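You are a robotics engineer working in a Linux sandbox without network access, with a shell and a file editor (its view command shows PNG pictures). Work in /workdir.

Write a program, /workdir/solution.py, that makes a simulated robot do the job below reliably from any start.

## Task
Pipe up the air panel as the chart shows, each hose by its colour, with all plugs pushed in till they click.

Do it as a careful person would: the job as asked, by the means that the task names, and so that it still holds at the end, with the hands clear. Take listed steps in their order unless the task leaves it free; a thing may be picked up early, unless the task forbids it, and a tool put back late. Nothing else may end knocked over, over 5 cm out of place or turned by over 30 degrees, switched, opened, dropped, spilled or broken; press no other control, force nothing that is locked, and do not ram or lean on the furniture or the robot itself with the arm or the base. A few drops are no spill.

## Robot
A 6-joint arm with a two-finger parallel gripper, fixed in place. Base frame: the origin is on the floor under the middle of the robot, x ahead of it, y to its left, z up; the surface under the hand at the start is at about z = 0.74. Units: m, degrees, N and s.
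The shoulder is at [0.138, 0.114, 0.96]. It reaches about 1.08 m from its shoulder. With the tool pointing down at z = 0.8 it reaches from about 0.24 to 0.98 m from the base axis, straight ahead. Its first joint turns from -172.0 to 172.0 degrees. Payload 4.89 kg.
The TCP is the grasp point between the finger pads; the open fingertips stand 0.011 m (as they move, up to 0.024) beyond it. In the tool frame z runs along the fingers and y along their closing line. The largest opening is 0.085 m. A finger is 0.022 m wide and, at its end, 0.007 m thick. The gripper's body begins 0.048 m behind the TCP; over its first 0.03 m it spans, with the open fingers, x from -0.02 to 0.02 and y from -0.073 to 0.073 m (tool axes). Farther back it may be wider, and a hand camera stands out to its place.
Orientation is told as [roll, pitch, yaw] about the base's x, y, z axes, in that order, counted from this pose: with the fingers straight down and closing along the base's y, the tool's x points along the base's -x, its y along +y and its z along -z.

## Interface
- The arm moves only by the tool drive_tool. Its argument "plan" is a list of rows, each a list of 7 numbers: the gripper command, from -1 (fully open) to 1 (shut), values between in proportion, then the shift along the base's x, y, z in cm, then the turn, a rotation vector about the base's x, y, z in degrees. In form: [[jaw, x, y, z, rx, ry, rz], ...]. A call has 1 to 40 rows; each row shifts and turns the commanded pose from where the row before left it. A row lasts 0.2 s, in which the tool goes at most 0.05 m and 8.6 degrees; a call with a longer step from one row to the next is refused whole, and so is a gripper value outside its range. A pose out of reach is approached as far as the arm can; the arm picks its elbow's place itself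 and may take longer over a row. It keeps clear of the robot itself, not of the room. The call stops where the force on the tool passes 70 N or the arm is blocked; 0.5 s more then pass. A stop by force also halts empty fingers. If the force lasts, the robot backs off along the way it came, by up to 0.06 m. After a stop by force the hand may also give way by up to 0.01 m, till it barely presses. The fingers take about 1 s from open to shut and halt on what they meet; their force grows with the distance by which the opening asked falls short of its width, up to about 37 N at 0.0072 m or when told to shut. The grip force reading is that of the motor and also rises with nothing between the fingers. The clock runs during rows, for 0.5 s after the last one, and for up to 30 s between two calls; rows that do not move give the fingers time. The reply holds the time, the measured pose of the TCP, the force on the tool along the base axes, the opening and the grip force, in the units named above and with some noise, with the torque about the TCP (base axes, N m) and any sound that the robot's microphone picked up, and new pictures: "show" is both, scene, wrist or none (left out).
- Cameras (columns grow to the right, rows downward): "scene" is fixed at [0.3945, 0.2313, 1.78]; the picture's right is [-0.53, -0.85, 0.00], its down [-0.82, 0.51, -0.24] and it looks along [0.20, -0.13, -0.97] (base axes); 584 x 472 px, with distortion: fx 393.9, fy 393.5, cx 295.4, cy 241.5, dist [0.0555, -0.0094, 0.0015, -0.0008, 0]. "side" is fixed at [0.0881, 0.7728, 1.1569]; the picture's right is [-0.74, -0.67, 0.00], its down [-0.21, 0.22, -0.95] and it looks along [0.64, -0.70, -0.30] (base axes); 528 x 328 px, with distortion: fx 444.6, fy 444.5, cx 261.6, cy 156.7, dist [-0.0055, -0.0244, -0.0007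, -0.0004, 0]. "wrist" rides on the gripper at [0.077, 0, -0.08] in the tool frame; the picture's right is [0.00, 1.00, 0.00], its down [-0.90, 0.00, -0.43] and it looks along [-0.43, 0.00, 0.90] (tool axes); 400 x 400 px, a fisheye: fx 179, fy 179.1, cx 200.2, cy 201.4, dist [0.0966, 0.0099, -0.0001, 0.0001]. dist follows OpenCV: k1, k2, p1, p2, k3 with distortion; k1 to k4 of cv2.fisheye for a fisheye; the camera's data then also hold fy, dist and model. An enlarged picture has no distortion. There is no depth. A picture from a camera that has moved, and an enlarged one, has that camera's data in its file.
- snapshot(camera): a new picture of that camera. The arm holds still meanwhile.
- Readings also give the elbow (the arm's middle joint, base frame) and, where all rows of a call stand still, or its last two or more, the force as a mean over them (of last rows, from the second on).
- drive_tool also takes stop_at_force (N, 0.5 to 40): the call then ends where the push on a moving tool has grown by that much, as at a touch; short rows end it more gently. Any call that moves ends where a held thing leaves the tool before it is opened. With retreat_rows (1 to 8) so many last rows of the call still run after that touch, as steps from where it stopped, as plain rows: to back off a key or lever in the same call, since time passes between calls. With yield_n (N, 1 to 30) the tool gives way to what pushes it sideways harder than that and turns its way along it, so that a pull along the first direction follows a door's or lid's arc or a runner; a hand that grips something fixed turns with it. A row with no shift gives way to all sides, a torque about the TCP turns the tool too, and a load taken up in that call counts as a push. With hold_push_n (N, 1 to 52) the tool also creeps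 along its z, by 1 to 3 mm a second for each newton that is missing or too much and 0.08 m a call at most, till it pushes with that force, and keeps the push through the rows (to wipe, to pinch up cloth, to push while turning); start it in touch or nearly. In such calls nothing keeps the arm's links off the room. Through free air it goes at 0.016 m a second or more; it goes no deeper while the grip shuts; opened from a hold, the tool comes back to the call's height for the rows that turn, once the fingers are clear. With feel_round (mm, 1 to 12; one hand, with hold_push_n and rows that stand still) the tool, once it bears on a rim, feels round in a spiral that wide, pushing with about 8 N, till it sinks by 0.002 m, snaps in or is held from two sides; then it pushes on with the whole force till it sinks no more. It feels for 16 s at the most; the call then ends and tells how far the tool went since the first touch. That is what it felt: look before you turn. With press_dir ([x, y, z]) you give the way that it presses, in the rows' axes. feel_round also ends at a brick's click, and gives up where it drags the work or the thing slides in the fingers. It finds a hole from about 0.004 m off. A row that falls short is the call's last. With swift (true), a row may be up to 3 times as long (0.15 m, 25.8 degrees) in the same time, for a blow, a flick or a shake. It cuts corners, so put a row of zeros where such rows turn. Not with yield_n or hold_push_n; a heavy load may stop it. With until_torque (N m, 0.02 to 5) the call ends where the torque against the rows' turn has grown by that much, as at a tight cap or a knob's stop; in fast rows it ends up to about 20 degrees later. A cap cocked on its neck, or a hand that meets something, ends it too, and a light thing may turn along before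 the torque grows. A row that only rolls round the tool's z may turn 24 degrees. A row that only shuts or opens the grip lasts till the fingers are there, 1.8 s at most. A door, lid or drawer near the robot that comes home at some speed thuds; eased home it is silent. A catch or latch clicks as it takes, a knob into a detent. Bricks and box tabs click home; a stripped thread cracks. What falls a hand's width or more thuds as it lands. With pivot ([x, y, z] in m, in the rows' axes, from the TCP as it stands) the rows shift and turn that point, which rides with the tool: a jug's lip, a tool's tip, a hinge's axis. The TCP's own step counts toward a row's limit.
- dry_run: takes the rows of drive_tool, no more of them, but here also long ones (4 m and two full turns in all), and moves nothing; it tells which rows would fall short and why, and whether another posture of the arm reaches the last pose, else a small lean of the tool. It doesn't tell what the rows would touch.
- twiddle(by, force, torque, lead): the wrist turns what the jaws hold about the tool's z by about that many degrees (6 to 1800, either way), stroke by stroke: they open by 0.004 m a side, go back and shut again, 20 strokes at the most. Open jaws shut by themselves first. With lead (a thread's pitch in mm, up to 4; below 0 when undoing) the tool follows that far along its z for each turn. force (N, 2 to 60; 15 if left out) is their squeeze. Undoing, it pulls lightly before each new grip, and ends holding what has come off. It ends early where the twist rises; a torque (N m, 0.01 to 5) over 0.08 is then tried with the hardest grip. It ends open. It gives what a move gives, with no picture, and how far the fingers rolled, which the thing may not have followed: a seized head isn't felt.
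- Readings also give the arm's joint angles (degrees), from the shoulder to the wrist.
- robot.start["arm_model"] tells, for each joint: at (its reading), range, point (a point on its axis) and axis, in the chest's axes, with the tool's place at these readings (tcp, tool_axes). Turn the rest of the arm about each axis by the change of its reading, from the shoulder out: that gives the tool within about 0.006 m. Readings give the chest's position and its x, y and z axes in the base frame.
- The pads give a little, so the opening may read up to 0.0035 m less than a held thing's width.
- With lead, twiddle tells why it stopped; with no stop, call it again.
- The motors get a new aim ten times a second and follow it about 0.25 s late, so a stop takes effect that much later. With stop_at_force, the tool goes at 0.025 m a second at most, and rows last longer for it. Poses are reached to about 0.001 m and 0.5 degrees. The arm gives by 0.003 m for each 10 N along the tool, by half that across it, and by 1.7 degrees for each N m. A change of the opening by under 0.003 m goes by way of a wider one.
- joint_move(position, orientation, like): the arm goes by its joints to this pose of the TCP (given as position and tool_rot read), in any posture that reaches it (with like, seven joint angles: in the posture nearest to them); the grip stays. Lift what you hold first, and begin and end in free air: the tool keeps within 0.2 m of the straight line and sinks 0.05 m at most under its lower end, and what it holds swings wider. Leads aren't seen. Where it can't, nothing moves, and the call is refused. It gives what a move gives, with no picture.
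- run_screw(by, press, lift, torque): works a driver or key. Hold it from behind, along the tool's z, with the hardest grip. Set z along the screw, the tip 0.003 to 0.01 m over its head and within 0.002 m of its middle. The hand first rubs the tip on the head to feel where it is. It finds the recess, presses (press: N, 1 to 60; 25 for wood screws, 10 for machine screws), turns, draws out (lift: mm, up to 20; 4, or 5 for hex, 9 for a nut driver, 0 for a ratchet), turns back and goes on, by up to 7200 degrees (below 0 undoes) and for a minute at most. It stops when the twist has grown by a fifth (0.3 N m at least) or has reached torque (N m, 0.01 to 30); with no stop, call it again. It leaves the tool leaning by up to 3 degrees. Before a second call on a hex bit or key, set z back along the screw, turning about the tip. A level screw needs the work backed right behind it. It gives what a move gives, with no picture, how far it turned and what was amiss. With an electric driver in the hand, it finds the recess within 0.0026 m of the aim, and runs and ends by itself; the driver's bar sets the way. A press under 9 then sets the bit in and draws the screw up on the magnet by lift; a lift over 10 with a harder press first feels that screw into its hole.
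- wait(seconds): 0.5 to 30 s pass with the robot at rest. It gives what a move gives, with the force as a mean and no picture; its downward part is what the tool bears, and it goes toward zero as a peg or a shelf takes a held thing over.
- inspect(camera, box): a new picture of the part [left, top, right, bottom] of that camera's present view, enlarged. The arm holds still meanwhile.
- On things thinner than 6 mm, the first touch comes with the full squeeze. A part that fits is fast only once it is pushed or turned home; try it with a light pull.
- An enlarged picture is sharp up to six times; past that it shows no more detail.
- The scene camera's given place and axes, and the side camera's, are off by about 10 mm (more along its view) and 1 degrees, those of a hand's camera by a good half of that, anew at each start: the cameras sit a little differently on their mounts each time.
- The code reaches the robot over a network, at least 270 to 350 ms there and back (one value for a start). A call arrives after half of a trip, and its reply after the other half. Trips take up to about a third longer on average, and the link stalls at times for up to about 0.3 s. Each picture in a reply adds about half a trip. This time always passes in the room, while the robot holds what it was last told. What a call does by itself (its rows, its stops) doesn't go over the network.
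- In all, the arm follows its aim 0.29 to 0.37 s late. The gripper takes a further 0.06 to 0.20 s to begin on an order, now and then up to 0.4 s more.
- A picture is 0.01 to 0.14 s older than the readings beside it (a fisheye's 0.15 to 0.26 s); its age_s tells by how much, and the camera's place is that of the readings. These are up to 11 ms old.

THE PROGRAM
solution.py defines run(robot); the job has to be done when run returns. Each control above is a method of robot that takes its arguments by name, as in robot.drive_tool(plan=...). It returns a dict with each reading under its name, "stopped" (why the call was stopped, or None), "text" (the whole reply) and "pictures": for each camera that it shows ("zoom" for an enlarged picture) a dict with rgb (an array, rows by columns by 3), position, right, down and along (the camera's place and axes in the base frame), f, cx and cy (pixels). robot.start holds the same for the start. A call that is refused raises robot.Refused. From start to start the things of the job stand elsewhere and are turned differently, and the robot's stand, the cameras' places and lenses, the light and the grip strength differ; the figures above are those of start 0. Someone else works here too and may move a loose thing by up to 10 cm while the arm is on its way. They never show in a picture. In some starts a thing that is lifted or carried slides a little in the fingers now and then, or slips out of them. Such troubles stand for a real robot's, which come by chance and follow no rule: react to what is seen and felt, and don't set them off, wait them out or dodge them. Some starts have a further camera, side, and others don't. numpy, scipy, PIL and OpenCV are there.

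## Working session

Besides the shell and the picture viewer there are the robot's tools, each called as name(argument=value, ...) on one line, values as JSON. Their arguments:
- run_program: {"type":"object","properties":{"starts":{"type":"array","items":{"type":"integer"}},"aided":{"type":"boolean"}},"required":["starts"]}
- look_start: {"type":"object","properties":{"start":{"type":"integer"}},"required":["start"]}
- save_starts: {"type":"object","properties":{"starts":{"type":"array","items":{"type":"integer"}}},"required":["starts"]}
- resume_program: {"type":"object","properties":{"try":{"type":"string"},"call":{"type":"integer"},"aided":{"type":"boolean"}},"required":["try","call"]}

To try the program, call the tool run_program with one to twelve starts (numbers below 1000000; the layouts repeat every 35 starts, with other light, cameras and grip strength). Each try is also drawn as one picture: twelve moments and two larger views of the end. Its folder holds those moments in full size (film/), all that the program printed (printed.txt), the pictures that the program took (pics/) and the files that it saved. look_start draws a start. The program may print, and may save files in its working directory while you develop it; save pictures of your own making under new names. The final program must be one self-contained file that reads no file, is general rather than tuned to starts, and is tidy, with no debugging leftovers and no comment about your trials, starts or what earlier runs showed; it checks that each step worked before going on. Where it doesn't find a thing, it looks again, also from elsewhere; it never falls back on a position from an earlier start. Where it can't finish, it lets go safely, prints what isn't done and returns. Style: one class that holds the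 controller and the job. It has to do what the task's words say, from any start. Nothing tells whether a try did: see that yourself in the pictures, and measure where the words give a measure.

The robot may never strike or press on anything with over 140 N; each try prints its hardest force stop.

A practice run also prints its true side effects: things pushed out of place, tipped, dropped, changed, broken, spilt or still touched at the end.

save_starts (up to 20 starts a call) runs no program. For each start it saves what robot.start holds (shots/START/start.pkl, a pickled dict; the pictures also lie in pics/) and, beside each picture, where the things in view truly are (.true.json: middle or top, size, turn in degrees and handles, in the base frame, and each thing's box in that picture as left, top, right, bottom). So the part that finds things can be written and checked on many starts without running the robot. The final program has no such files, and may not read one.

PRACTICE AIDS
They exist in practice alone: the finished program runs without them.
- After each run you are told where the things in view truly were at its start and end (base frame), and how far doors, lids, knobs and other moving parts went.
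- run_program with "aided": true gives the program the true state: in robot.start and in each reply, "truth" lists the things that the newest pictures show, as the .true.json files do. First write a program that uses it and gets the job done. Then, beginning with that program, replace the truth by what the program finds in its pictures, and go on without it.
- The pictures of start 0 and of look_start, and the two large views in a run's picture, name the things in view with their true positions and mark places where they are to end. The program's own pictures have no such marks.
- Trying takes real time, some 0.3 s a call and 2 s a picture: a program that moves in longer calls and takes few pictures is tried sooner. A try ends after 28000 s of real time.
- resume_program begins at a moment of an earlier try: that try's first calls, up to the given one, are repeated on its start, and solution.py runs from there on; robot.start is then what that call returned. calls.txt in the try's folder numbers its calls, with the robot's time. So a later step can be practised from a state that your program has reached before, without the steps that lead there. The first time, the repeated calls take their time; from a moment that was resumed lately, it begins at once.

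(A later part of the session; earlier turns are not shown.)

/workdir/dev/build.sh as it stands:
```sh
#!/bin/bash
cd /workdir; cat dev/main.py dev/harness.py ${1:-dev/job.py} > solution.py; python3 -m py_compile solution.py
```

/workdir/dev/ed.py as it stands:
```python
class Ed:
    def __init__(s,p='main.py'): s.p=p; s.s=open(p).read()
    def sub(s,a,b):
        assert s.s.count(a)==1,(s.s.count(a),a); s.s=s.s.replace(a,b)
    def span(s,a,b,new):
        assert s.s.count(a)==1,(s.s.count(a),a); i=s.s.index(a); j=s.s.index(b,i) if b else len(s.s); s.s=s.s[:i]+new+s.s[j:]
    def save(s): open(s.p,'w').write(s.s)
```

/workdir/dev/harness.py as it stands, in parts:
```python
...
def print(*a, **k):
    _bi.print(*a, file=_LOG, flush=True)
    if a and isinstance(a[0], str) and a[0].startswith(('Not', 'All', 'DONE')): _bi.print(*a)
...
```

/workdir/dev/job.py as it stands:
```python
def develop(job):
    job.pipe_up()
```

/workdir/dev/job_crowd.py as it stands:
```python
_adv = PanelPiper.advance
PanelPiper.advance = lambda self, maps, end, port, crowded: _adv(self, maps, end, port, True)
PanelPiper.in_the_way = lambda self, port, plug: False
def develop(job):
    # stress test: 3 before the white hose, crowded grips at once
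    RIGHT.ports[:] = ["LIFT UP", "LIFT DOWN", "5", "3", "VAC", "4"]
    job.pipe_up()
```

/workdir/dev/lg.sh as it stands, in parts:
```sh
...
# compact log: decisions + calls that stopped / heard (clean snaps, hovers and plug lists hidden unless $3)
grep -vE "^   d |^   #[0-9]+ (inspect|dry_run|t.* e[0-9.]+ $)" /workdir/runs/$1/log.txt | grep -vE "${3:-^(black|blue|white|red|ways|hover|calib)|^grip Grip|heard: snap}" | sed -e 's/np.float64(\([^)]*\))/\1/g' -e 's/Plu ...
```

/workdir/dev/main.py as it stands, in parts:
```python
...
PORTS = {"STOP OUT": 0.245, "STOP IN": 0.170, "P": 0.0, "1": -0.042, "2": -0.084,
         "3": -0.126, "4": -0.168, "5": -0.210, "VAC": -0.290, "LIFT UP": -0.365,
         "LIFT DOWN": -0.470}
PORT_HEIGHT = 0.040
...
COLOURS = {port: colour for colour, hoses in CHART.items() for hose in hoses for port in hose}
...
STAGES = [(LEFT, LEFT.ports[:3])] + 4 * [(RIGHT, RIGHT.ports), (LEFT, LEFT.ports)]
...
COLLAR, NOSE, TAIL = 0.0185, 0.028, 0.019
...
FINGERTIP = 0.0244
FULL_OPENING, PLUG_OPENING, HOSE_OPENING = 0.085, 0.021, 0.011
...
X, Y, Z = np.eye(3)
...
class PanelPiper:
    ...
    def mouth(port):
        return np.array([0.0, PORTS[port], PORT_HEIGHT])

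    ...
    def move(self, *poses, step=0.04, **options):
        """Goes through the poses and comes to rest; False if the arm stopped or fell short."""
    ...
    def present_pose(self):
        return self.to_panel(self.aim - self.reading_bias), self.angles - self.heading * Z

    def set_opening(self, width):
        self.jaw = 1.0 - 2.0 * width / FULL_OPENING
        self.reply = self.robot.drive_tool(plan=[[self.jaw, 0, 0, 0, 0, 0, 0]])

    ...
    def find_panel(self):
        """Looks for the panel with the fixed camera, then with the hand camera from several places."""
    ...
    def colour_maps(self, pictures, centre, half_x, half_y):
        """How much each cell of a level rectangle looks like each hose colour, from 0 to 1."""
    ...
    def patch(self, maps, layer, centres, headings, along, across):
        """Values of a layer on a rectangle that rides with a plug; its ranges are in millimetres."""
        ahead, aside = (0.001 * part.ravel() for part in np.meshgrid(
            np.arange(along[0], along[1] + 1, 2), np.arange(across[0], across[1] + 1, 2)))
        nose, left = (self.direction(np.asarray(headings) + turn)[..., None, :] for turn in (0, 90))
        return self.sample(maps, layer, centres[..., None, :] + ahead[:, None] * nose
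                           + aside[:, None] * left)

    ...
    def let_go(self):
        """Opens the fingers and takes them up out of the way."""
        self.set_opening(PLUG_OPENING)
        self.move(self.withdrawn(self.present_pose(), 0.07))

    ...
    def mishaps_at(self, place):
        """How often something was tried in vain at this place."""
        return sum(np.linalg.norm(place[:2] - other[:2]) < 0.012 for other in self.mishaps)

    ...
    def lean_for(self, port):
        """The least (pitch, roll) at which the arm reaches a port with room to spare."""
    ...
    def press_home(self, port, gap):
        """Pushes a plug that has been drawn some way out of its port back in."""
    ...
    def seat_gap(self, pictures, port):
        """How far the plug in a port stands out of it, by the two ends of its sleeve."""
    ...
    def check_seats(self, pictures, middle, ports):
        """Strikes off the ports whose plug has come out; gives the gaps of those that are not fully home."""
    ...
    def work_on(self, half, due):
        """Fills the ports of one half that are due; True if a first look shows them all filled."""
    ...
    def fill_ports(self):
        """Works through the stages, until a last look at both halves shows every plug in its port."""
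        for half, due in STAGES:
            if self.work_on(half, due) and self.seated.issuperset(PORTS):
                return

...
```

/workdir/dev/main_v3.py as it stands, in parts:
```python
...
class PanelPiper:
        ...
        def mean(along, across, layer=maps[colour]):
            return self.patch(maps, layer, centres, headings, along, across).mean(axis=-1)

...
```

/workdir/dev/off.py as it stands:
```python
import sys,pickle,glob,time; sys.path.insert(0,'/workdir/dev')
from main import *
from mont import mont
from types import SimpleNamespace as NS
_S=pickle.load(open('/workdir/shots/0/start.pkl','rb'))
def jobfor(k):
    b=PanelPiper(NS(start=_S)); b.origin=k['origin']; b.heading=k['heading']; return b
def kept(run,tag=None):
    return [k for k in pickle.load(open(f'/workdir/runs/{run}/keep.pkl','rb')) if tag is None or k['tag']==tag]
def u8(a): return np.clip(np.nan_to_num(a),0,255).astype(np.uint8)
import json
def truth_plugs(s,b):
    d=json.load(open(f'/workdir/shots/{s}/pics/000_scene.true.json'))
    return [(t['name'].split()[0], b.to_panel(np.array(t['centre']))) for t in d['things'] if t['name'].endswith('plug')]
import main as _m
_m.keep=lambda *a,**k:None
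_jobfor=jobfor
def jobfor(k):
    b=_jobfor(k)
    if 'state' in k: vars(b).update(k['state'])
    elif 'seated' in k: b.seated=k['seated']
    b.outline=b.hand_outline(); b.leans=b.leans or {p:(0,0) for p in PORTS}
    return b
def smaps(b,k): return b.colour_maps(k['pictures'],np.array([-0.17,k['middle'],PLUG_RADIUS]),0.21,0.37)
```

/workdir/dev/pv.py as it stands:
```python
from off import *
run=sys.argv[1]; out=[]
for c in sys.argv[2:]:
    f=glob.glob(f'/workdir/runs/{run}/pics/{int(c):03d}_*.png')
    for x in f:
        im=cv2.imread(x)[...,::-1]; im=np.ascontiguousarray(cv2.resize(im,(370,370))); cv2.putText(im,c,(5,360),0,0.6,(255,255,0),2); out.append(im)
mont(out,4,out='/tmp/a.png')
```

View /tmp/a.png

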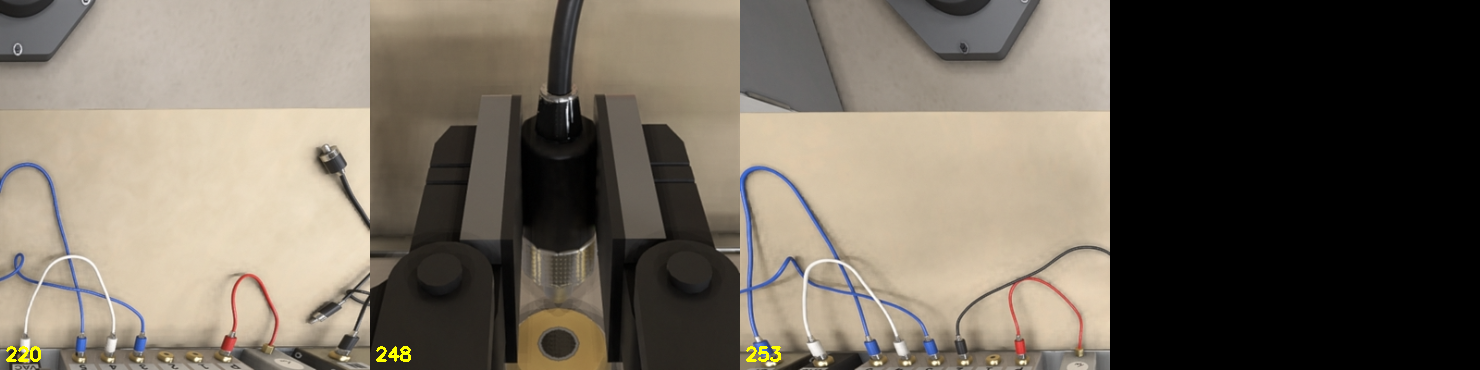

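```bash
cd /workdir/dev && python3 pv.py 022_start61 $(ls ../runs/022_start61/pics/*zoom.png | tail -22 | head -16 | xargs -n1 basename | cut -c1-3)
```

```text
(no output)
```

View /tmp/a.png

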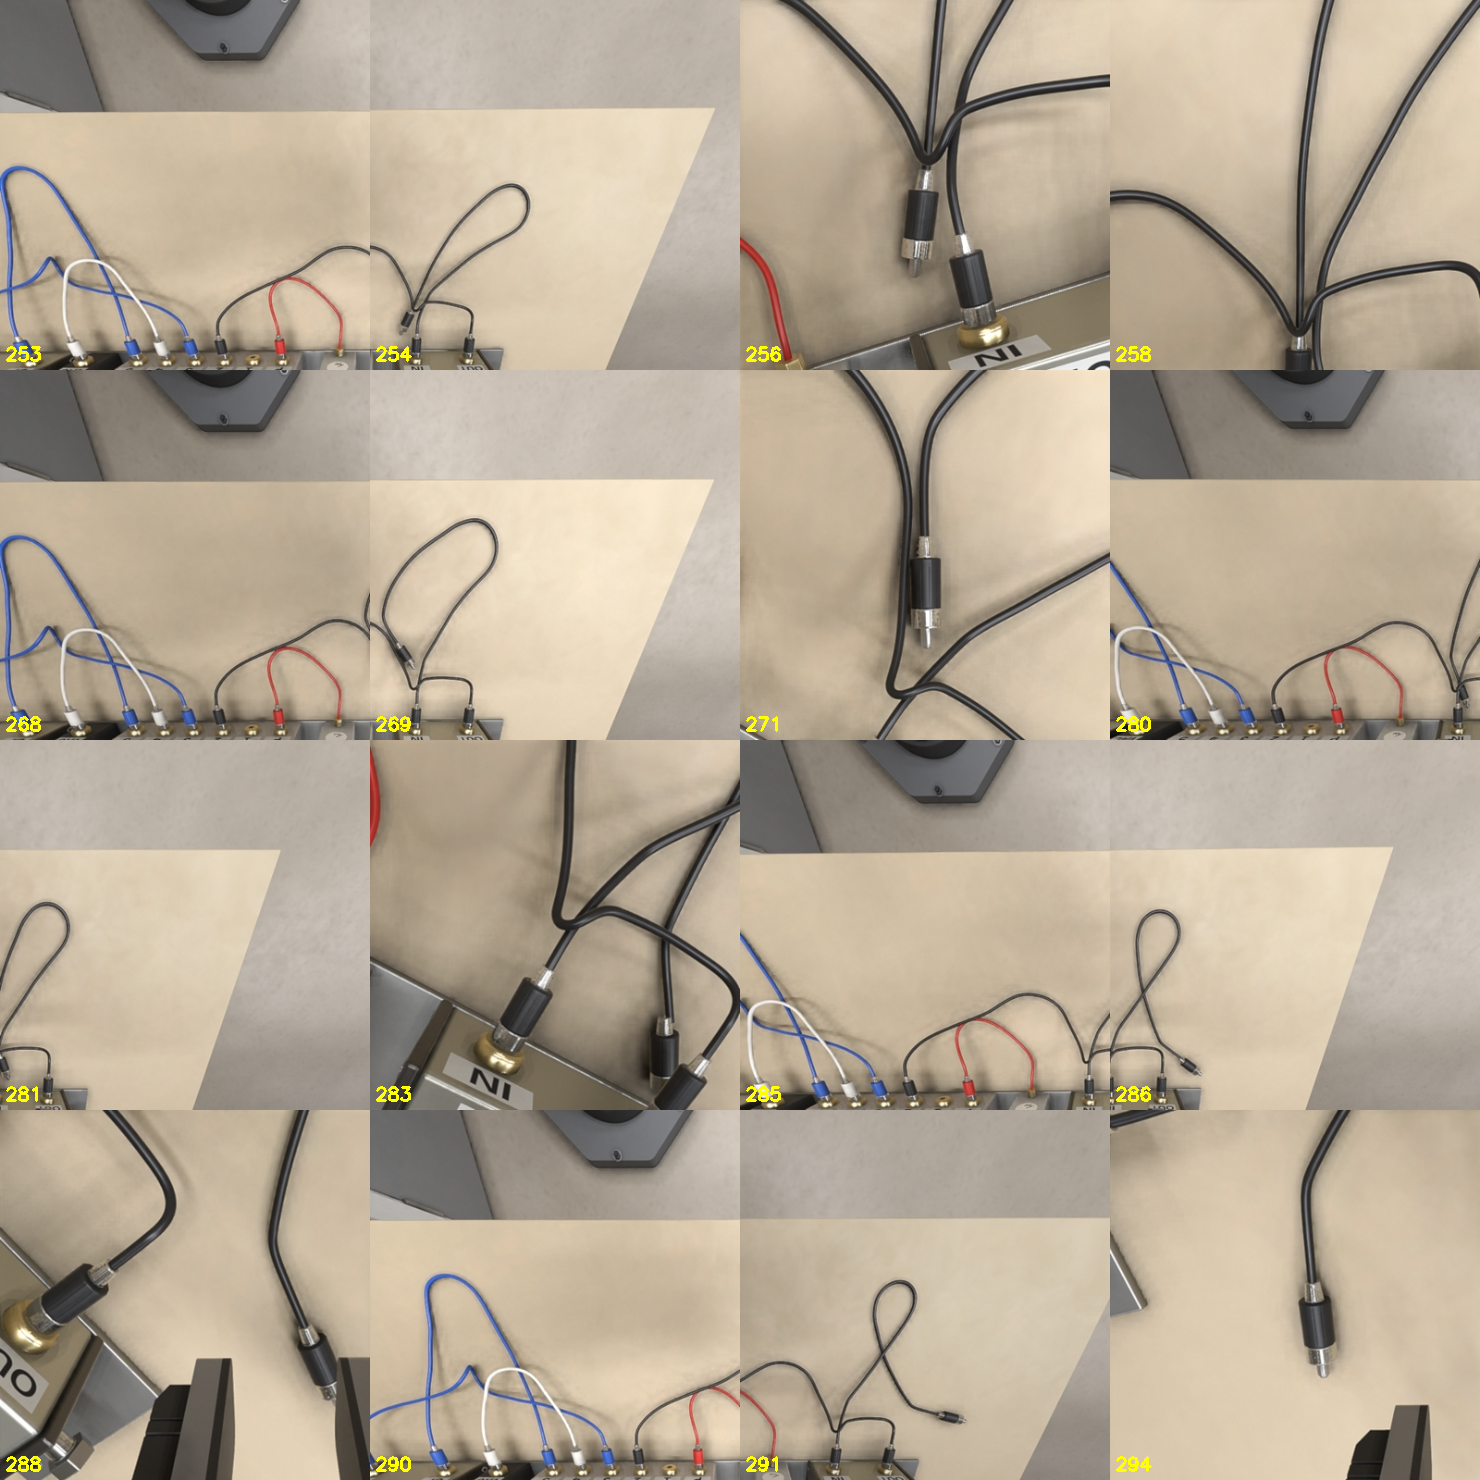

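```bash
cd /workdir/dev && python3 - <<'E'
from ed import Ed
e=Ed()
e.sub('min(depth, 0.003)','min(depth, 0.0025)')
e.sub('''        self.seated = {"AIR"}
''','''        self.seated = {"AIR"}
        self.gaps = {}
''')
e.span('    def check_seats(','    def loose_ends','''    def check_seats(self, pictures, middle, ports):
        """Strikes off the ports whose plug has come out, and notes the gaps of those that are not fully home."""
        maps = self.colour_maps(pictures, np.array([-0.03, middle, PORT_HEIGHT]), 0.04, 0.37)
        for port in self.seated.intersection(ports):
            gap = self.seat_gap(pictures, port)
            centre = self.mouth(port)[:2] - (COLLAR + gap) * X[:2]
            shown = np.mean([self.patch(maps, maps[COLOURS[port]], centre, 0, (-6, 0), side)
                             for side in ((-5, -3), (3, 5))])
            self.gaps.pop(port, None)
            if shown < 0.3:
                print("seat lost", port, round(shown, 2), round(gap, 4))  #DEV
                self.seated.remove(port)
            elif gap > 0.0016:
                print("seat gap", port, round(shown, 2), round(gap, 4))  #DEV
                self.gaps[port] = gap

''')
e.sub('''            gaps = self.check_seats(pictures, middle, half.ports)
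            for port, gap in gaps.items():
                self.press_home(port, gap)
            if gaps:
                continue
''','''            self.check_seats(pictures, middle, half.ports)
            proud = [port for port in half.ports if port in self.gaps and self.mishaps_at(self.mouth(port)) < 4]
            for port in proud:
                self.press_home(port, self.gaps.pop(port))
            if proud:
                continue
''')
e.span('    def fill_ports(',None,'''    def fill_ports(self):
        """Works through the stages; True once a last look at both halves shows every plug in its port."""
        return any(self.work_on(half, due) and self.seated.issuperset(PORTS) for half, due in STAGES)

    def pipe_up(self):
        """Does the job, and tells what is left undone."""
        checked = False
        try:
            self.set_opening(PLUG_OPENING)
            if self.find_panel():
                self.leans = {port: self.lean_for(port) for port in PORTS}
                checked = self.fill_ports()
            else:
                print("The panel was not found.")
        except self.robot.Refused as refusal:
            print(f"A call was refused: {refusal}")
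            here, angles = self.present_pose()
            if self.jaw > 0.99:
                self.move((np.r_[here[:2], FINGERTIP], angles), step=0.005, stop_at_force=6)
            self.let_go()
        missing = [port for port in PORTS if port not in self.seated or port in self.gaps]
        if missing:
            print(f"Not done: no plug is fully home in {', '.join(missing)}.")
        else:
            print("All hoses are plugged in." if checked else "Not done: the last check of the plugs.")
''')
e.save()
E
./build.sh
```

```text
(no output)
```

run_program(starts=[105,106,107,108,109,110,111,112,113,114,115,116])

```text
start 105: the program ran to its end; ended at 810 s after 291 calls; force stops 0; side effects: none; picture: runs/023_start105/film.png
truly, at the start (base frame, m): black air hose middle [0.699, 0.522, 0.746]; black hose plug middle [0.647, 0.402, 0.747], turned 149.0 degrees; black hose plug middle [0.702, 0.39, 0.747], turned -9.0 degrees; black air hose middle [0.685, 0.45, 0.743]; black hose plug middle [0.66, 0.313, 0.747], turned -3.0 degrees; black hose plug middle [0.717, 0.315, 0.747], turned 7.0 degrees; blue air hose middle [0.727, -0.117, 0.742]; blue hose plug middle [0.658, 0.003, 0.747], turned 5.0 degrees; blue hose plug middle [0.712, 0.021, 0.747], turned -132.0 degrees; white air hose middle [0.584, 0.051, 0.743]; white hose plug middle [0.539, 0.126, 0.747], turned -41.0 degrees; white hose plug middle [0.594, 0.138, 0.747], turned -107.0 degrees; blue air hose middle [0.732, -0.26, 0.743]; blue hose plug middle [0.672, -0.136, 0.747], turned -161.0 degrees; blue hose plug middle [0.726, -0.121, 0.747], turned -174.0 degrees; red air hose middle [0.704, 0.239, 0.746]
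truly, at the end (base frame, m): black air hose middle [0.675, 0.205, 0.762]; black hose plug middle [0.774, 0.183, 0.78], turned 88.0 degrees; black hose plug middle [0.774, 0.141, 0.78], turned -96.0 degrees; black air hose middle [0.647, 0.429, 0.757]; black hose plug middle [0.774, 0.47, 0.78], turned -92.0 degrees; black hose plug middle [0.774, 0.395, 0.78], turned 168.0 degrees; blue air hose middle [0.645, -0.064, 0.756]; blue hose plug middle [0.774, 0.015, 0.78], turned 21.0 degrees; blue hose plug middle [0.774, -0.14, 0.78], turned 88.0 degrees; white air hose middle [0.695, -0.005, 0.77]; white hose plug middle [0.774, 0.057, 0.78], turned 82.0 degrees; white hose plug middle [0.774, -0.065, 0.78], turned -92.0 degrees; blue air hose middle [0.673, -0.073, 0.762]; blue hose plug middle [0.774, 0.099, 0.78], turned 48.0 degrees; blue hose plug middle [0.774, -0.245, 0.78], turned 141.0 degrees; red air hose middle [0.72, 0.26, 0.754]
All hoses are plugged in.

start 106: the program ran to its end; ended at 595 s after 219 calls; force stops 0; side effects: none; picture: runs/023_start106/film.png
truly, at the start (base frame, m): black air hose middle [0.568, 0.541, 0.742]; black hose plug middle [0.536, 0.407, 0.747], turned 6.0 degrees; black hose plug middle [0.592, 0.405, 0.747], turned 8.0 degrees; black air hose middle [0.657, 0.54, 0.742]; black hose plug middle [0.629, 0.405, 0.747], turned 7.0 degrees; black hose plug middle [0.685, 0.404, 0.747], turned 10.0 degrees; blue air hose middle [0.505, -0.045, 0.737]; blue hose plug middle [0.548, 0.087, 0.747], turned 149.0 degrees; blue hose plug middle [0.596, 0.058, 0.747], turned 149.0 degrees; white air hose middle [0.629, 0.169, 0.743]; white hose plug middle [0.596, 0.227, 0.747], turned 13.0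 degrees; white hose plug middle [0.642, 0.259, 0.747], turned -136.0 degrees; blue air hose middle [0.702, 0.023, 0.742]; blue hose plug middle [0.65, 0.152, 0.747], turned 7.0 degrees; blue hose plug middle [0.705, 0.162, 0.747], turned -155.0 degrees; red air hose middle [0.722, 0.382, 0.746]
truly, at the end (base frame, m): black air hose middle [0.669, 0.456, 0.761]; black hose plug middle [0.774, 0.291, 0.78], turned -85.0 degrees; black hose plug middle [0.774, 0.62, 0.78], turned -87.0 degrees; black air hose middle [0.649, 0.44, 0.756]; black hose plug middle [0.774, 0.333, 0.78], turned -80.0 degrees; black hose plug middle [0.774, 0.545, 0.78], turned -104.0 degrees; blue air hose middle [0.674, 0.076, 0.762]; blue hose plug middle [0.774, 0.249, 0.78], turned 87.0 degrees; blue hose plug middle [0.774, -0.095, 0.78], turned 91.0 degrees; white air hose middle [0.702, 0.162, 0.767]; white hose plug middle [0.774, 0.207, 0.78], turned -89.0 degrees; white hose plug middle [0.774, 0.085, 0.78], turned 83.0 degrees; blue air hose middle [0.644, 0.087, 0.755]; blue hose plug middle [0.774, 0.165, 0.78], turned -90.0 degrees; blue hose plug middle [0.774, 0.01, 0.78], turned -92.0 degrees; red air hose middle [0.719, 0.413, 0.758]
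All hoses are plugged in.

start 107: the program ran to its end; ended at 635 s after 231 calls; force stops 0; side effects: none; picture: runs/023_start107/film.png
truly, at the start (base frame, m): black air hose middle [0.608, 0.493, 0.743]; black hose plug middle [0.55, 0.369, 0.747], turned -14.0 degrees; black hose plug middle [0.604, 0.354, 0.747], turned -14.0 degrees; black air hose middle [0.653, 0.583, 0.743]; black hose plug middle [0.655, 0.446, 0.748], turned -55.0 degrees; black hose plug middle [0.709, 0.455, 0.747], turned 18.0 degrees; blue air hose middle [0.629, -0.013, 0.742]; blue hose plug middle [0.615, 0.121, 0.747], turned -155.0 degrees; blue hose plug middle [0.67, 0.122, 0.747], turned -175.0 degrees; white air hose middle [0.58, 0.154, 0.743]; white hose plug middle [0.544, 0.23, 0.747], turned -36.0 degrees; white hose plug middle [0.599, 0.241, 0.747], turned -145.0 degrees; blue air hose middle [0.738, -0.145, 0.742]; blue hose plug middle [0.668, -0.026, 0.747], turned -150.0 degrees; blue hose plug middle [0.721, -0.008, 0.747], turned -152.0 degrees; red air hose middle [0.706, 0.338, 0.746]
truly, at the end (base frame, m): black air hose middle [0.681, 0.397, 0.767]; black hose plug middle [0.774, 0.241, 0.78], turned 102.0 degrees; black hose plug middle [0.774, 0.57, 0.78], turned -90.0 degrees; black air hose middle [0.676, 0.423, 0.762]; black hose plug middle [0.774, 0.283, 0.78], turned 87.0 degrees; black hose plug middle [0.774, 0.495, 0.78], turned 151.0 degrees; blue air hose middle [0.675, 0.028, 0.758]; blue hose plug middle [0.774, 0.199, 0.78], turned 92.0 degrees; blue hose plug middle [0.774, -0.145, 0.78], turned 93.0 degrees; white air hose middle [0.696, 0.099, 0.768]; white hose plug middle [0.774, 0.157, 0.78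], turned 86.0 degrees; white hose plug middle [0.774, 0.035, 0.78], turned 78.0 degrees; blue air hose middle [0.643, 0.037, 0.758]; blue hose plug middle [0.774, 0.115, 0.78], turned -75.0 degrees; blue hose plug middle [0.774, -0.04, 0.78], turned -101.0 degrees; red air hose middle [0.719, 0.362, 0.757]
All hoses are plugged in.

start 108: the program ran to its end; ended at 670 s after 245 calls; force stops 0; side effects: none; picture: runs/023_start108/film.png
truly, at the start (base frame, m): black air hose middle [0.63, 0.57, 0.743]; black hose plug middle [0.637, 0.43, 0.747], turned 35.0 degrees; black hose plug middle [0.693, 0.447, 0.747], turned -44.0 degrees; black air hose middle [0.692, 0.455, 0.742]; black hose plug middle [0.633, 0.329, 0.747], turned 3.0 degrees; black hose plug middle [0.687, 0.316, 0.747], turned 8.0 degrees; blue air hose middle [0.599, -0.094, 0.742]; blue hose plug middle [0.568, 0.041, 0.747], turned -168.0 degrees; blue hose plug middle [0.624, 0.042, 0.747], turned -169.0 degrees; white air hose middle [0.604, 0.151, 0.743]; white hose plug middle [0.587, 0.237, 0.747], turned -60.0 degrees; white hose plug middle [0.642, 0.23, 0.747], turned -125.0 degrees; blue air hose middle [0.694, -0.212, 0.742]; blue hose plug middle [0.683, -0.074, 0.747], turned -176.0 degrees; blue hose plug middle [0.739, -0.081, 0.747], turned -177.0 degrees; red air hose middle [0.751, 0.249, 0.751]
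truly, at the end (base frame, m): black air hose middle [0.656, 0.364, 0.755]; black hose plug middle [0.774, 0.233, 0.78], turned -93.0 degrees; black hose plug middle [0.774, 0.445, 0.78], turned 92.0 degrees; black air hose middle [0.672, 0.357, 0.76]; black hose plug middle [0.774, 0.191, 0.78], turned -105.0 degrees; black hose plug middle [0.774, 0.52, 0.78], turned 109.0 degrees; blue air hose middle [0.674, -0.023, 0.762]; blue hose plug middle [0.774, 0.149, 0.78], turned 98.0 degrees; blue hose plug middle [0.774, -0.195, 0.78], turned -92.0 degrees; white air hose middle [0.696, 0.045, 0.767]; white hose plug middle [0.774, 0.107, 0.78], turned 95.0 degrees; white hose plug middle [0.774, -0.015, 0.78], turned -100.0 degrees; blue air hose middle [0.643, -0.012, 0.758]; blue hose plug middle [0.774, 0.065, 0.78], turned 70.0 degrees; blue hose plug middle [0.774, -0.09, 0.78], turned -97.0 degrees; red air hose middle [0.719, 0.306, 0.763]
All hoses are plugged in.

start 109: the program ran to its end; ended at 710 s after 261 calls; force stops 0; side effects: none; picture: runs/023_start109/film.png
truly, at the start (base frame, m): black air hose middle [0.554, 0.494, 0.742]; black hose plug middle [0.518, 0.361, 0.747], turned 4.0 degrees; black hose plug middle [0.574, 0.357, 0.747], turned 6.0 degrees; black air hose middle [0.706, 0.596, 0.742]; black hose plug middle [0.659, 0.466, 0.747], turned -1.0 degrees; black hose plug middle [0.714, 0.458, 0.747], turned 1.0 degrees; blue air hose middle [0.478, -0.048, 0.742]; blue hose plug middle [0.507, 0.087, 0.747], turned 157.0 degrees; blue hose plug middle [0.558, 0.064, 0.747], turned 157.0 degrees; white air hose middle [0.523, 0.166, 0.743]; white hose plug middle [0.525, 0.253, 0.747], turned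 -73.0 degrees; white hose plug middle [0.578, 0.234, 0.747], turned -139.0 degrees; blue air hose middle [0.596, -0.015, 0.742]; blue hose plug middle [0.657, 0.109, 0.747], turned 154.0 degrees; blue hose plug middle [0.701, 0.074, 0.747], turned 151.0 degrees; red air hose middle [0.661, 0.347, 0.746]
truly, at the end (base frame, m): black air hose middle [0.619, 0.406, 0.761]; black hose plug middle [0.724, 0.241, 0.78], turned -88.0 degrees; black hose plug middle [0.724, 0.57, 0.78], turned 98.0 degrees; black air hose middle [0.617, 0.389, 0.758]; black hose plug middle [0.724, 0.495, 0.78], turned 87.0 degrees; black hose plug middle [0.724, 0.283, 0.78], turned 94.0 degrees; blue air hose middle [0.625, 0.027, 0.76]; blue hose plug middle [0.724, 0.199, 0.78], turned -86.0 degrees; blue hose plug middle [0.724, -0.145, 0.78], turned 90.0 degrees; white air hose middle [0.645, 0.095, 0.771]; white hose plug middle [0.724, 0.157, 0.78], turned 75.0 degrees; white hose plug middle [0.724, 0.035, 0.78], turned 78.0 degrees; blue air hose middle [0.594, 0.038, 0.756]; blue hose plug middle [0.724, 0.115, 0.78], turned 94.0 degrees; blue hose plug middle [0.724, -0.04, 0.78], turned 92.0 degrees; red air hose middle [0.669, 0.363, 0.756]
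All hoses are plugged in.

start 110: the program ran to its end; ended at 739 s after 271 calls; force stops 0; side effects: none; picture: runs/023_start110/film.png
truly, at the start (base frame, m): black air hose middle [0.537, 0.628, 0.742]; black hose plug middle [0.541, 0.49, 0.747], turned 21.0 degrees; black hose plug middle [0.596, 0.503, 0.747], turned 24.0 degrees; black air hose middle [0.637, 0.617, 0.742]; black hose plug middle [0.645, 0.479, 0.747], turned 22.0 degrees; black hose plug middle [0.699, 0.493, 0.747], turned 25.0 degrees; blue air hose middle [0.675, 0.015, 0.742]; blue hose plug middle [0.66, 0.153, 0.747], turned -167.0 degrees; blue hose plug middle [0.716, 0.148, 0.747], turned -32.0 degrees; white air hose middle [0.62, 0.177, 0.743]; white hose plug middle [0.583, 0.256, 0.747], turned -98.0 degrees; white hose plug middle [0.638, 0.262, 0.747], turned -67.0 degrees; blue air hose middle [0.744, -0.062, 0.743]; blue hose plug middle [0.694, 0.068, 0.748], turned 100.0 degrees; blue hose plug middle [0.751, 0.077, 0.747], turned -141.0 degrees; red air hose middle [0.722, 0.381, 0.746]
truly, at the end (base frame, m): black air hose middle [0.67, 0.456, 0.761]; black hose plug middle [0.774, 0.291, 0.78], turned -49.0 degrees; black hose plug middle [0.774, 0.62, 0.78], turned -92.0 degrees; black air hose middle [0.649, 0.439, 0.755]; black hose plug middle [0.774, 0.333, 0.78], turned 102.0 degrees; black hose plug middle [0.774, 0.545, 0.78], turned -101.0 degrees; blue air hose middle [0.65, 0.101, 0.755]; blue hose plug middle [0.774, 0.165, 0.78], turned 93.0 degrees; blue hose plug middle [0.774, 0.01, 0.78], turned -117.0 degrees; white air hose middle [0.696, 0.145, 0.765]; white hose plug middle [0.774, 0.207, 0.78], turned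 92.0 degrees; white hose plug middle [0.774, 0.085, 0.78], turned 102.0 degrees; blue air hose middle [0.716, 0.071, 0.77]; blue hose plug middle [0.774, 0.249, 0.78], turned 90.0 degrees; blue hose plug middle [0.774, -0.095, 0.78], turned -91.0 degrees; red air hose middle [0.719, 0.413, 0.758]
All hoses are plugged in.

start 111: the program ran to its end; ended at 672 s after 245 calls; force stops 0; side effects: none; picture: runs/023_start111/film.png
truly, at the start (base frame, m): black air hose middle [0.605, 0.52, 0.742]; black hose plug middle [0.579, 0.384, 0.747], turned 8.0 degrees; black hose plug middle [0.635, 0.385, 0.747], turned 11.0 degrees; black air hose middle [0.722, 0.434, 0.742]; black hose plug middle [0.685, 0.3, 0.747], turned 4.0 degrees; black hose plug middle [0.741, 0.297, 0.747], turned 6.0 degrees; blue air hose middle [0.638, -0.163, 0.742]; blue hose plug middle [0.601, -0.029, 0.747], turned -163.0 degrees; blue hose plug middle [0.657, -0.025, 0.747], turned -167.0 degrees; white air hose middle [0.643, 0.125, 0.743]; white hose plug middle [0.638, 0.212, 0.747], turned -68.0 degrees; white hose plug middle [0.692, 0.197, 0.747], turned -134.0 degrees; blue air hose middle [0.708, -0.055, 0.742]; blue hose plug middle [0.624, 0.058, 0.747], turned -150.0 degrees; blue hose plug middle [0.677, 0.076, 0.747], turned -156.0 degrees; red air hose middle [0.781, 0.271, 0.746]
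truly, at the end (base frame, m): black air hose middle [0.72, 0.356, 0.761]; black hose plug middle [0.824, 0.191, 0.78], turned -80.0 degrees; black hose plug middle [0.824, 0.52, 0.78], turned -91.0 degrees; black air hose middle [0.699, 0.34, 0.756]; black hose plug middle [0.824, 0.233, 0.78], turned -101.0 degrees; black hose plug middle [0.824, 0.445, 0.78], turned 96.0 degrees; blue air hose middle [0.723, -0.024, 0.764]; blue hose plug middle [0.823, 0.149, 0.781], turned -66.0 degrees; blue hose plug middle [0.824, -0.195, 0.78], turned 95.0 degrees; white air hose middle [0.746, 0.045, 0.766]; white hose plug middle [0.824, 0.107, 0.78], turned 90.0 degrees; white hose plug middle [0.824, -0.015, 0.78], turned 114.0 degrees; blue air hose middle [0.696, -0.028, 0.757]; blue hose plug middle [0.824, 0.065, 0.78], turned -90.0 degrees; blue hose plug middle [0.824, -0.09, 0.78], turned -93.0 degrees; red air hose middle [0.768, 0.312, 0.759]
All hoses are plugged in.

start 112: the program ran to its end; ended at 615 s after 219 calls; force stops 0; side effects: none; picture: runs/023_start112/film.png
truly, at the start (base frame, m): black air hose middle [0.584, 0.475, 0.742]; black hose plug middle [0.579, 0.336, 0.747], turned 18.0 degrees; black hose plug middle [0.634, 0.346, 0.747], turned 19.0 degrees; black air hose middle [0.763, 0.432, 0.742]; black hose plug middle [0.689, 0.315, 0.747], turned -13.0 degrees; black hose plug middle [0.741, 0.295, 0.747], turned -11.0 degrees; blue air hose middle [0.644, -0.045, 0.742]; blue hose plug middle [0.684, 0.082, 0.747], turned 163.0 degrees; blue hose plug middle [0.737, 0.061, 0.747], turned 167.0 degrees; white air hose middle [0.652, 0.15, 0.743]; white hose plug middle [0.615, 0.229, 0.747],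 turned -45.0 degrees; white hose plug middle [0.671, 0.235, 0.747], turned -111.0 degrees; blue air hose middle [0.764, -0.154, 0.742]; blue hose plug middle [0.686, -0.04, 0.747], turned -11.0 degrees; blue hose plug middle [0.738, -0.018, 0.747], turned -150.0 degrees; red air hose middle [0.769, 0.271, 0.746]
truly, at the end (base frame, m): black air hose middle [0.72, 0.356, 0.761]; black hose plug middle [0.824, 0.191, 0.78], turned -19.0 degrees; black hose plug middle [0.824, 0.52, 0.78], turned -92.0 degrees; black air hose middle [0.699, 0.339, 0.756]; black hose plug middle [0.824, 0.233, 0.78], turned 87.0 degrees; black hose plug middle [0.824, 0.445, 0.78], turned 93.0 degrees; blue air hose middle [0.704, 0.009, 0.756]; blue hose plug middle [0.824, 0.065, 0.78], turned 69.0 degrees; blue hose plug middle [0.824, -0.09, 0.78], turned 116.0 degrees; white air hose middle [0.747, 0.045, 0.764]; white hose plug middle [0.824, 0.107, 0.779], turned 105.0 degrees; white hose plug middle [0.824, -0.015, 0.78], turned -91.0 degrees; blue air hose middle [0.773, -0.02, 0.772]; blue hose plug middle [0.824, 0.149, 0.78], turned -93.0 degrees; blue hose plug middle [0.824, -0.195, 0.78], turned -83.0 degrees; red air hose middle [0.766, 0.313, 0.758]
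All hoses are plugged in.

start 113: the program ran to its end; ended at 698 s after 245 calls; force stops 0; side effects: none; picture: runs/023_start113/film.png
truly, at the start (base frame, m): black air hose middle [0.689, 0.528, 0.742]; black hose plug middle [0.658, 0.388, 0.747], turned 0.0 degrees; black hose plug middle [0.714, 0.397, 0.747], turned 33.0 degrees; black air hose middle [0.768, 0.597, 0.742]; black hose plug middle [0.748, 0.47, 0.747], turned 14.0 degrees; black hose plug middle [0.803, 0.454, 0.747], turned -180.0 degrees; blue air hose middle [0.632, -0.044, 0.742]; blue hose plug middle [0.666, 0.091, 0.747], turned 154.0 degrees; blue hose plug middle [0.717, 0.066, 0.747], turned 154.0 degrees; white air hose middle [0.752, 0.222, 0.743]; white hose plug middle [0.694, 0.287, 0.747], turned -12.0 degrees; white hose plug middle [0.745, 0.309, 0.747], turned -29.0 degrees; blue air hose middle [0.81, -0.155, 0.742]; blue hose plug middle [0.785, -0.019, 0.747], turned -171.0 degrees; blue hose plug middle [0.841, -0.02, 0.747], turned -172.0 degrees; red air hose middle [0.807, 0.335, 0.748]
truly, at the end (base frame, m): black air hose middle [0.77, 0.407, 0.76]; black hose plug middle [0.874, 0.241, 0.78], turned -91.0 degrees; black hose plug middle [0.874, 0.57, 0.78], turned -91.0 degrees; black air hose middle [0.75, 0.391, 0.755]; black hose plug middle [0.874, 0.283, 0.78], turned -91.0 degrees; black hose plug middle [0.874, 0.495, 0.78], turned -90.0 degrees; blue air hose middle [0.775, 0.026, 0.759]; blue hose plug middle [0.874, 0.199, 0.78], turned 88.0 degrees; blue hose plug middle [0.874, -0.145, 0.78], turned 91.0 degrees; white air hose middle [0.796, 0.096, 0.768]; white hose plug middle [0.874, 0.157, 0.78],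 turned 89.0 degrees; white hose plug middle [0.874, 0.035, 0.78], turned -90.0 degrees; blue air hose middle [0.743, 0.038, 0.759]; blue hose plug middle [0.874, 0.115, 0.78], turned 86.0 degrees; blue hose plug middle [0.874, -0.04, 0.78], turned -91.0 degrees; red air hose middle [0.817, 0.366, 0.762]
All hoses are plugged in.

start 114: the program ran to its end; ended at 1255 s after 487 calls; force stops 0; side effects: none; picture: runs/023_start114/film.png
truly, at the start (base frame, m): black air hose middle [0.612, 0.573, 0.742]; black hose plug middle [0.581, 0.438, 0.747], turned 6.0 degrees; black hose plug middle [0.637, 0.437, 0.747], turned 8.0 degrees; black air hose middle [0.785, 0.561, 0.742]; black hose plug middle [0.71, 0.444, 0.747], turned -14.0 degrees; black hose plug middle [0.762, 0.424, 0.747], turned -12.0 degrees; blue air hose middle [0.654, -0.039, 0.743]; blue hose plug middle [0.617, 0.11, 0.747], turned -100.0 degrees; blue hose plug middle [0.672, 0.079, 0.747], turned 9.0 degrees; white air hose middle [0.669, 0.249, 0.743]; white hose plug middle [0.636, 0.33, 0.747], turned -55.0 degrees; white hose plug middle [0.692, 0.334, 0.747], turned -119.0 degrees; blue air hose middle [0.718, -0.059, 0.743]; blue hose plug middle [0.715, 0.074, 0.747], turned -14.0 degrees; blue hose plug middle [0.771, 0.075, 0.747], turned -12.0 degrees; red air hose middle [0.765, 0.317, 0.749]
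truly, at the end (base frame, m): black air hose middle [0.72, 0.407, 0.76]; black hose plug middle [0.824, 0.241, 0.78], turned -97.0 degrees; black hose plug middle [0.824, 0.57, 0.78], turned -91.0 degrees; black air hose middle [0.7, 0.39, 0.755]; black hose plug middle [0.824, 0.283, 0.78], turned 102.0 degrees; black hose plug middle [0.824, 0.495, 0.78], turned -94.0 degrees; blue air hose middle [0.733, 0.03, 0.764]; blue hose plug middle [0.824, -0.145, 0.78], turned 95.0 degrees; blue hose plug middle [0.824, 0.199, 0.78], turned 123.0 degrees; white air hose middle [0.748, 0.102, 0.762]; white hose plug middle [0.824, 0.157, 0.779], turned -103.0 degrees; white hose plug middle [0.824, 0.035, 0.78], turned -125.0 degrees; blue air hose middle [0.699, 0.027, 0.757]; blue hose plug middle [0.824, 0.115, 0.78], turned 90.0 degrees; blue hose plug middle [0.824, -0.04, 0.78], turned 39.0 degrees; red air hose middle [0.766, 0.364, 0.757]
All hoses are plugged in.

start 115: the program ran to its end; ended at 660 s after 245 calls; force stops 0; side effects: none; picture: runs/023_start115/film.png
truly, at the start (base frame, m): black air hose middle [0.615, 0.512, 0.742]; black hose plug middle [0.618, 0.374, 0.747], turned 21.0 degrees; black hose plug middle [0.673, 0.386, 0.747], turned 23.0 degrees; black air hose middle [0.786, 0.582, 0.742]; black hose plug middle [0.73, 0.458, 0.747], turned -15.0 degrees; black hose plug middle [0.783, 0.441, 0.747], turned -12.0 degrees; blue air hose middle [0.706, -0.187, 0.744]; blue hose plug middle [0.649, -0.078, 0.747], turned -177.0 degrees; blue hose plug middle [0.721, -0.033, 0.747], turned 178.0 degrees; white air hose middle [0.657, 0.212, 0.743]; white hose plug middle [0.66, 0.299, 0.747], turned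 -74.0 degrees; white hose plug middle [0.713, 0.279, 0.747], turned -139.0 degrees; blue air hose middle [0.721, -0.103, 0.742]; blue hose plug middle [0.71, 0.031, 0.747], turned -13.0 degrees; blue hose plug middle [0.766, 0.032, 0.747], turned -137.0 degrees; red air hose middle [0.791, 0.302, 0.75]
truly, at the end (base frame, m): black air hose middle [0.72, 0.406, 0.759]; black hose plug middle [0.824, 0.241, 0.78], turned -94.0 degrees; black hose plug middle [0.824, 0.57, 0.78], turned -91.0 degrees; black air hose middle [0.698, 0.387, 0.757]; black hose plug middle [0.823, 0.284, 0.78], turned -119.0 degrees; black hose plug middle [0.824, 0.495, 0.78], turned 102.0 degrees; blue air hose middle [0.695, 0.027, 0.757]; blue hose plug middle [0.824, 0.115, 0.78], turned 91.0 degrees; blue hose plug middle [0.824, -0.04, 0.78], turned 94.0 degrees; white air hose middle [0.746, 0.095, 0.767]; white hose plug middle [0.824, 0.157, 0.78], turned 90.0 degrees; white hose plug middle [0.824, 0.035, 0.78], turned -119.0 degrees; blue air hose middle [0.727, 0.029, 0.761]; blue hose plug middle [0.824, 0.199, 0.78], turned -126.0 degrees; blue hose plug middle [0.824, -0.145, 0.78], turned -95.0 degrees; red air hose middle [0.768, 0.36, 0.763]
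All hoses are plugged in.

start 116: the program ran to its end; ended at 705 s after 255 calls; force stops 0; side effects: none; picture: runs/023_start116/film.png
truly, at the start (base frame, m): black air hose middle [0.675, 0.547, 0.743]; black hose plug middle [0.629, 0.416, 0.747], turned -8.0 degrees; black hose plug middle [0.691, 0.408, 0.747], turned 6.0 degrees; black air hose middle [0.632, 0.429, 0.742]; black hose plug middle [0.641, 0.291, 0.747], turned 19.0 degrees; black hose plug middle [0.695, 0.305, 0.747], turned 21.0 degrees; blue air hose middle [0.539, -0.235, 0.742]; blue hose plug middle [0.541, -0.096, 0.747], turned 178.0 degrees; blue hose plug middle [0.596, -0.109, 0.747], turned 177.0 degrees; white air hose middle [0.639, 0.139, 0.743]; white hose plug middle [0.627, 0.225, 0.747], turned -80.0 degrees; white hose plug middle [0.682, 0.215, 0.747], turned -176.0 degrees; blue air hose middle [0.69, -0.25, 0.742]; blue hose plug middle [0.66, -0.114, 0.747], turned -169.0 degrees; blue hose plug middle [0.716, -0.114, 0.747], turned -170.0 degrees; red air hose middle [0.726, 0.239, 0.746]
truly, at the end (base frame, m): black air hose middle [0.65, 0.301, 0.755]; black hose plug middle [0.774, 0.183, 0.78], turned 97.0 degrees; black hose plug middle [0.774, 0.395, 0.78], turned -112.0 degrees; black air hose middle [0.669, 0.305, 0.76]; black hose plug middle [0.774, 0.141, 0.78], turned -113.0 degrees; black hose plug middle [0.774, 0.47, 0.78], turned 94.0 degrees; blue air hose middle [0.673, -0.073, 0.764]; blue hose plug middle [0.774, 0.099, 0.78], turned 98.0 degrees; blue hose plug middle [0.774, -0.245, 0.78], turned -92.0 degrees; white air hose middle [0.696, -0.005, 0.767]; white hose plug middle [0.774, 0.057, 0.78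], turned 88.0 degrees; white hose plug middle [0.774, -0.065, 0.78], turned 149.0 degrees; blue air hose middle [0.644, -0.065, 0.757]; blue hose plug middle [0.774, 0.015, 0.78], turned 91.0 degrees; blue hose plug middle [0.774, -0.14, 0.78], turned 99.0 degrees; red air hose middle [0.728, 0.256, 0.759]
All hoses are plugged in.
```

```bash
cd /workdir/dev && python3 an.py 023; grep -E "^(black|ways|-->|tug|unseen)|inspect" ../runs/023_start105/log.txt | awk '/inspect/{c=$1;next}{print c,$0}' | sed -e 's/np.float[0-9]*(\([^)]*\))/\1/g; s/Plug(colour=//; s/centre=array//' | grep -A2 -E "^#[0-9]+ black" | cut -c1-190 | head -40
```

```text
023_start105 |IN tug2@22|(black) tug2@34|IN|OUT|(black) tug2@78|P|DOWN|UP|VAC|5|4|3|(black) tug2@208|(black) tug2@220|(black) tug2@232|(black) tug2@244|2|1
023_start106 |IN|OUT|P|UP|DOWN tug2@89|DOWN|VAC|5|4|3|1|2
023_start107 |IN|OUT|P|DOWN|VAC|4|(blue) tug2@119|UP|5 tug2@149|5|3 stop@182|1|2
023_start108 |IN|OUT|P|DOWN|VAC|4|(blue) tug2@119|UP|5 tug2@149|5|3|1|2 tug3@214|2
023_start109 |IN|OUT|P|UP tug2@73|UP clutter_0.07@87|DOWN|VAC|5 tug2@135|5|4|3|1 tug13@200|1|2 tug2@230|2
023_start110 |IN|OUT|P|UP|DOWN|5 tug9@105 stop@112|VAC|4|5 stop@160 stop@163 stop@166 put_back@167|5 clutter_0.12@175|3 tug2@191 stop@196|3|1|2 tug5@240|2
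023_start111 |IN|OUT|P|UP|DOWN tug2@89|DOWN clutter_0.03@103|VAC|4|5|3 tug12@167|3|1|(black) tug2@214|2
023_start112 |IN|OUT|P|UP|DOWN|VAC|4|5|3 tug2@153|3 clutter_0.1@167|1|2
023_start113 |IN|OUT|P|DOWN|VAC|4|(blue) tug2@119|UP|5 tug2@149|5|3|1|2 tug2@214|2
023_start114 |IN|OUT|P tug4@54|P|UP tug2@87|UP|DOWN|VAC|(blue) tug8@147 stop@152|4|(blue) tug2@173|(blue) tug2@185|(blue) tug2@197|(blue) tug5@209|(blue) tug5@221|3|5 unseen@251|5 tug20@254|5 unseen@268|5 tug7@271|5 tug5@278|5 tug8@285 stop@292 seat_gap_3_0.96_0.0018@297 seat_gap_4_0.93_0.0023@297 stop@302 stop@309|5 unseen@316|1|2|5 tug2@354 stop@359|5 unseen@366|5 clutter_0.14@371|5 tug2@380 stop@387 seat_gap_LIFT_UP_0.8_0.002@392 stop@397|5 unseen@404|5 tug2@407 stop@414 seat_gap_3_0.99_0.0023@419 stop@424|5 tug2@429|5 stop@455 stop@458 stop@461 put_back@462|5
023_start115 |IN|OUT|(black) tug2@52|P|UP stop@88|DOWN|5 tug2@117 stop@122|3|VAC|4|5|1|2 tug2@214|2
023_start116 |IN|OUT|P|DOWN|VAC|4|(blue) tug2@119|UP|5|3|1 tug2@184|1|2 tug9@214 stop@221 seat_gap_1_0.74_0.0028@226 stop@231|2 clutter_0.31@238
#20 black [([-0.126, 0.094], -94, 1.01), ([-0.07, 0.096], -86, 0.95), ([-0.137, 0.182], -122, 0.94), ([-0.086, 0.17], -76, 0.89)]
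#20 ways [(52.7, (1, 0, 3, 2)), (70.0, (2, 3, 0, 1)), (70.0, (3, 2, 1, 0))]
#20 ways [(0.0, (1, 0))]
--
#34 black [([-0.279, 0.185], -166, 1.03), ([-0.07, 0.096], -90, 1.03), ([-0.172, 0.095], -90, 1.01), ([-0.127, 0.094], -90, 1.01)]
#34 ways [(28.8, (1, 0, 3, 2)), (29.6, (2, 3, 0, 1)), (29.8, (3, 2, 1, 0))]
#34 ways [(0.0, (1, 0))]
--
#46 black [([-0.241, 0.171], -164, 1.05), ([-0.192, 0.095], -110, 1.02), ([-0.126, 0.095], -90, 0.96), ([-0.07, 0.097], -86, 0.94)]
#46 ways [(58.6, (2, 3, 0, 1)), (59.9, (1, 0, 3, 2)), (60.8, (3, 2, 1, 0))]
#46 ways [(0.0, (1, 0))]
--
#62 black [('STOP IN', 0, 1.0), ([-0.241, 0.17], -166, 1.04), ([-0.192, 0.095], -110, 1.03), ([-0.127, 0.095], -90, 1.0)]
#62 ways [(85.8, (2, 3, 0, 1)), (86.9, (1, 0, 3, 2)), (99.8, (3, 2, 1, 0))]
#62 ways [(0.0, (1, 0))]
--
#78 black [('STOP OUT', 0, 1.0), ('STOP IN', 0, 1.0), ([-0.277, 0.146], -134, 1.05), ([-0.193, 0.113], -90, 1.01)]
#78 ways [(122.9, (2, 3, 0, 1)), (126.2, (3, 2, 1, 0))]
#78 ways [(0.0, (1, 0))]
--
#90 black [('STOP OUT', 0, 1.0), ('STOP IN', 0, 1.0), ([-0.237, 0.146], -136, 1.06), ([-0.193, 0.112], -88, 1.04)]
#90 ways [(161.9, (2, 3, 0, 1)), (167.1, (3, 2, 1, 0))]
#90 ways [(0.0, (1, 0))]
--
#208 black [('STOP OUT', 0, 1.0), ('STOP IN', 0, 1.0), ([-0.237, 0.146], -136, 1.06), ([-0.193, 0.113], -88, 1.04)]
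#208 ways [(197.1, (2, 3, 0, 1)), (203.7, (3, 2, 1, 0))]
#208 --> 'black', ([-0.237,  0.146,  0.007]), heading=-136.0, score=1.0555811) None
--
#220 black [('STOP OUT', 0, 1.0), ('STOP IN', 0, 1.0), ([-0.238, 0.173], -144, 1.04), ([-0.193, 0.114], -94, 1.0)]
#220 ways [(242.6, (2, 3, 0, 1)), (244.9, (3, 2, 1, 0))]
#220 --> 'black', ([-0.238,  0.173,  0.007]), heading=-144.0, score=1.0440987) None
--
#232 black [('STOP OUT', 0, 1.0), ('STOP IN', 0, 1.0), ([-0.242, 0.203], -158, 1.06), ([-0.193, 0.117], -96, 1.01)]
#232 ways [(292.9, (3, 2, 1, 0)), (294.2, (2, 3, 0, 1))]
#232 --> 'black', ([-0.193,  0.117,  0.007]), heading=-96.0, score=1.0095878) None
--
#244 black [('STOP OUT', 0, 1.0), ('STOP IN', 0, 1.0), ([-0.262, 0.193], -156, 1.04), ([-0.224, 0.118], -102, 1.01)]
#244 ways [(344.4, (3, 2, 1, 0)), (353.2, (2, 3, 0, 1))]
#244 --> 'black', ([-0.262,  0.193,  0.007]), heading=-156.0, score=1.0444107) None
--
```

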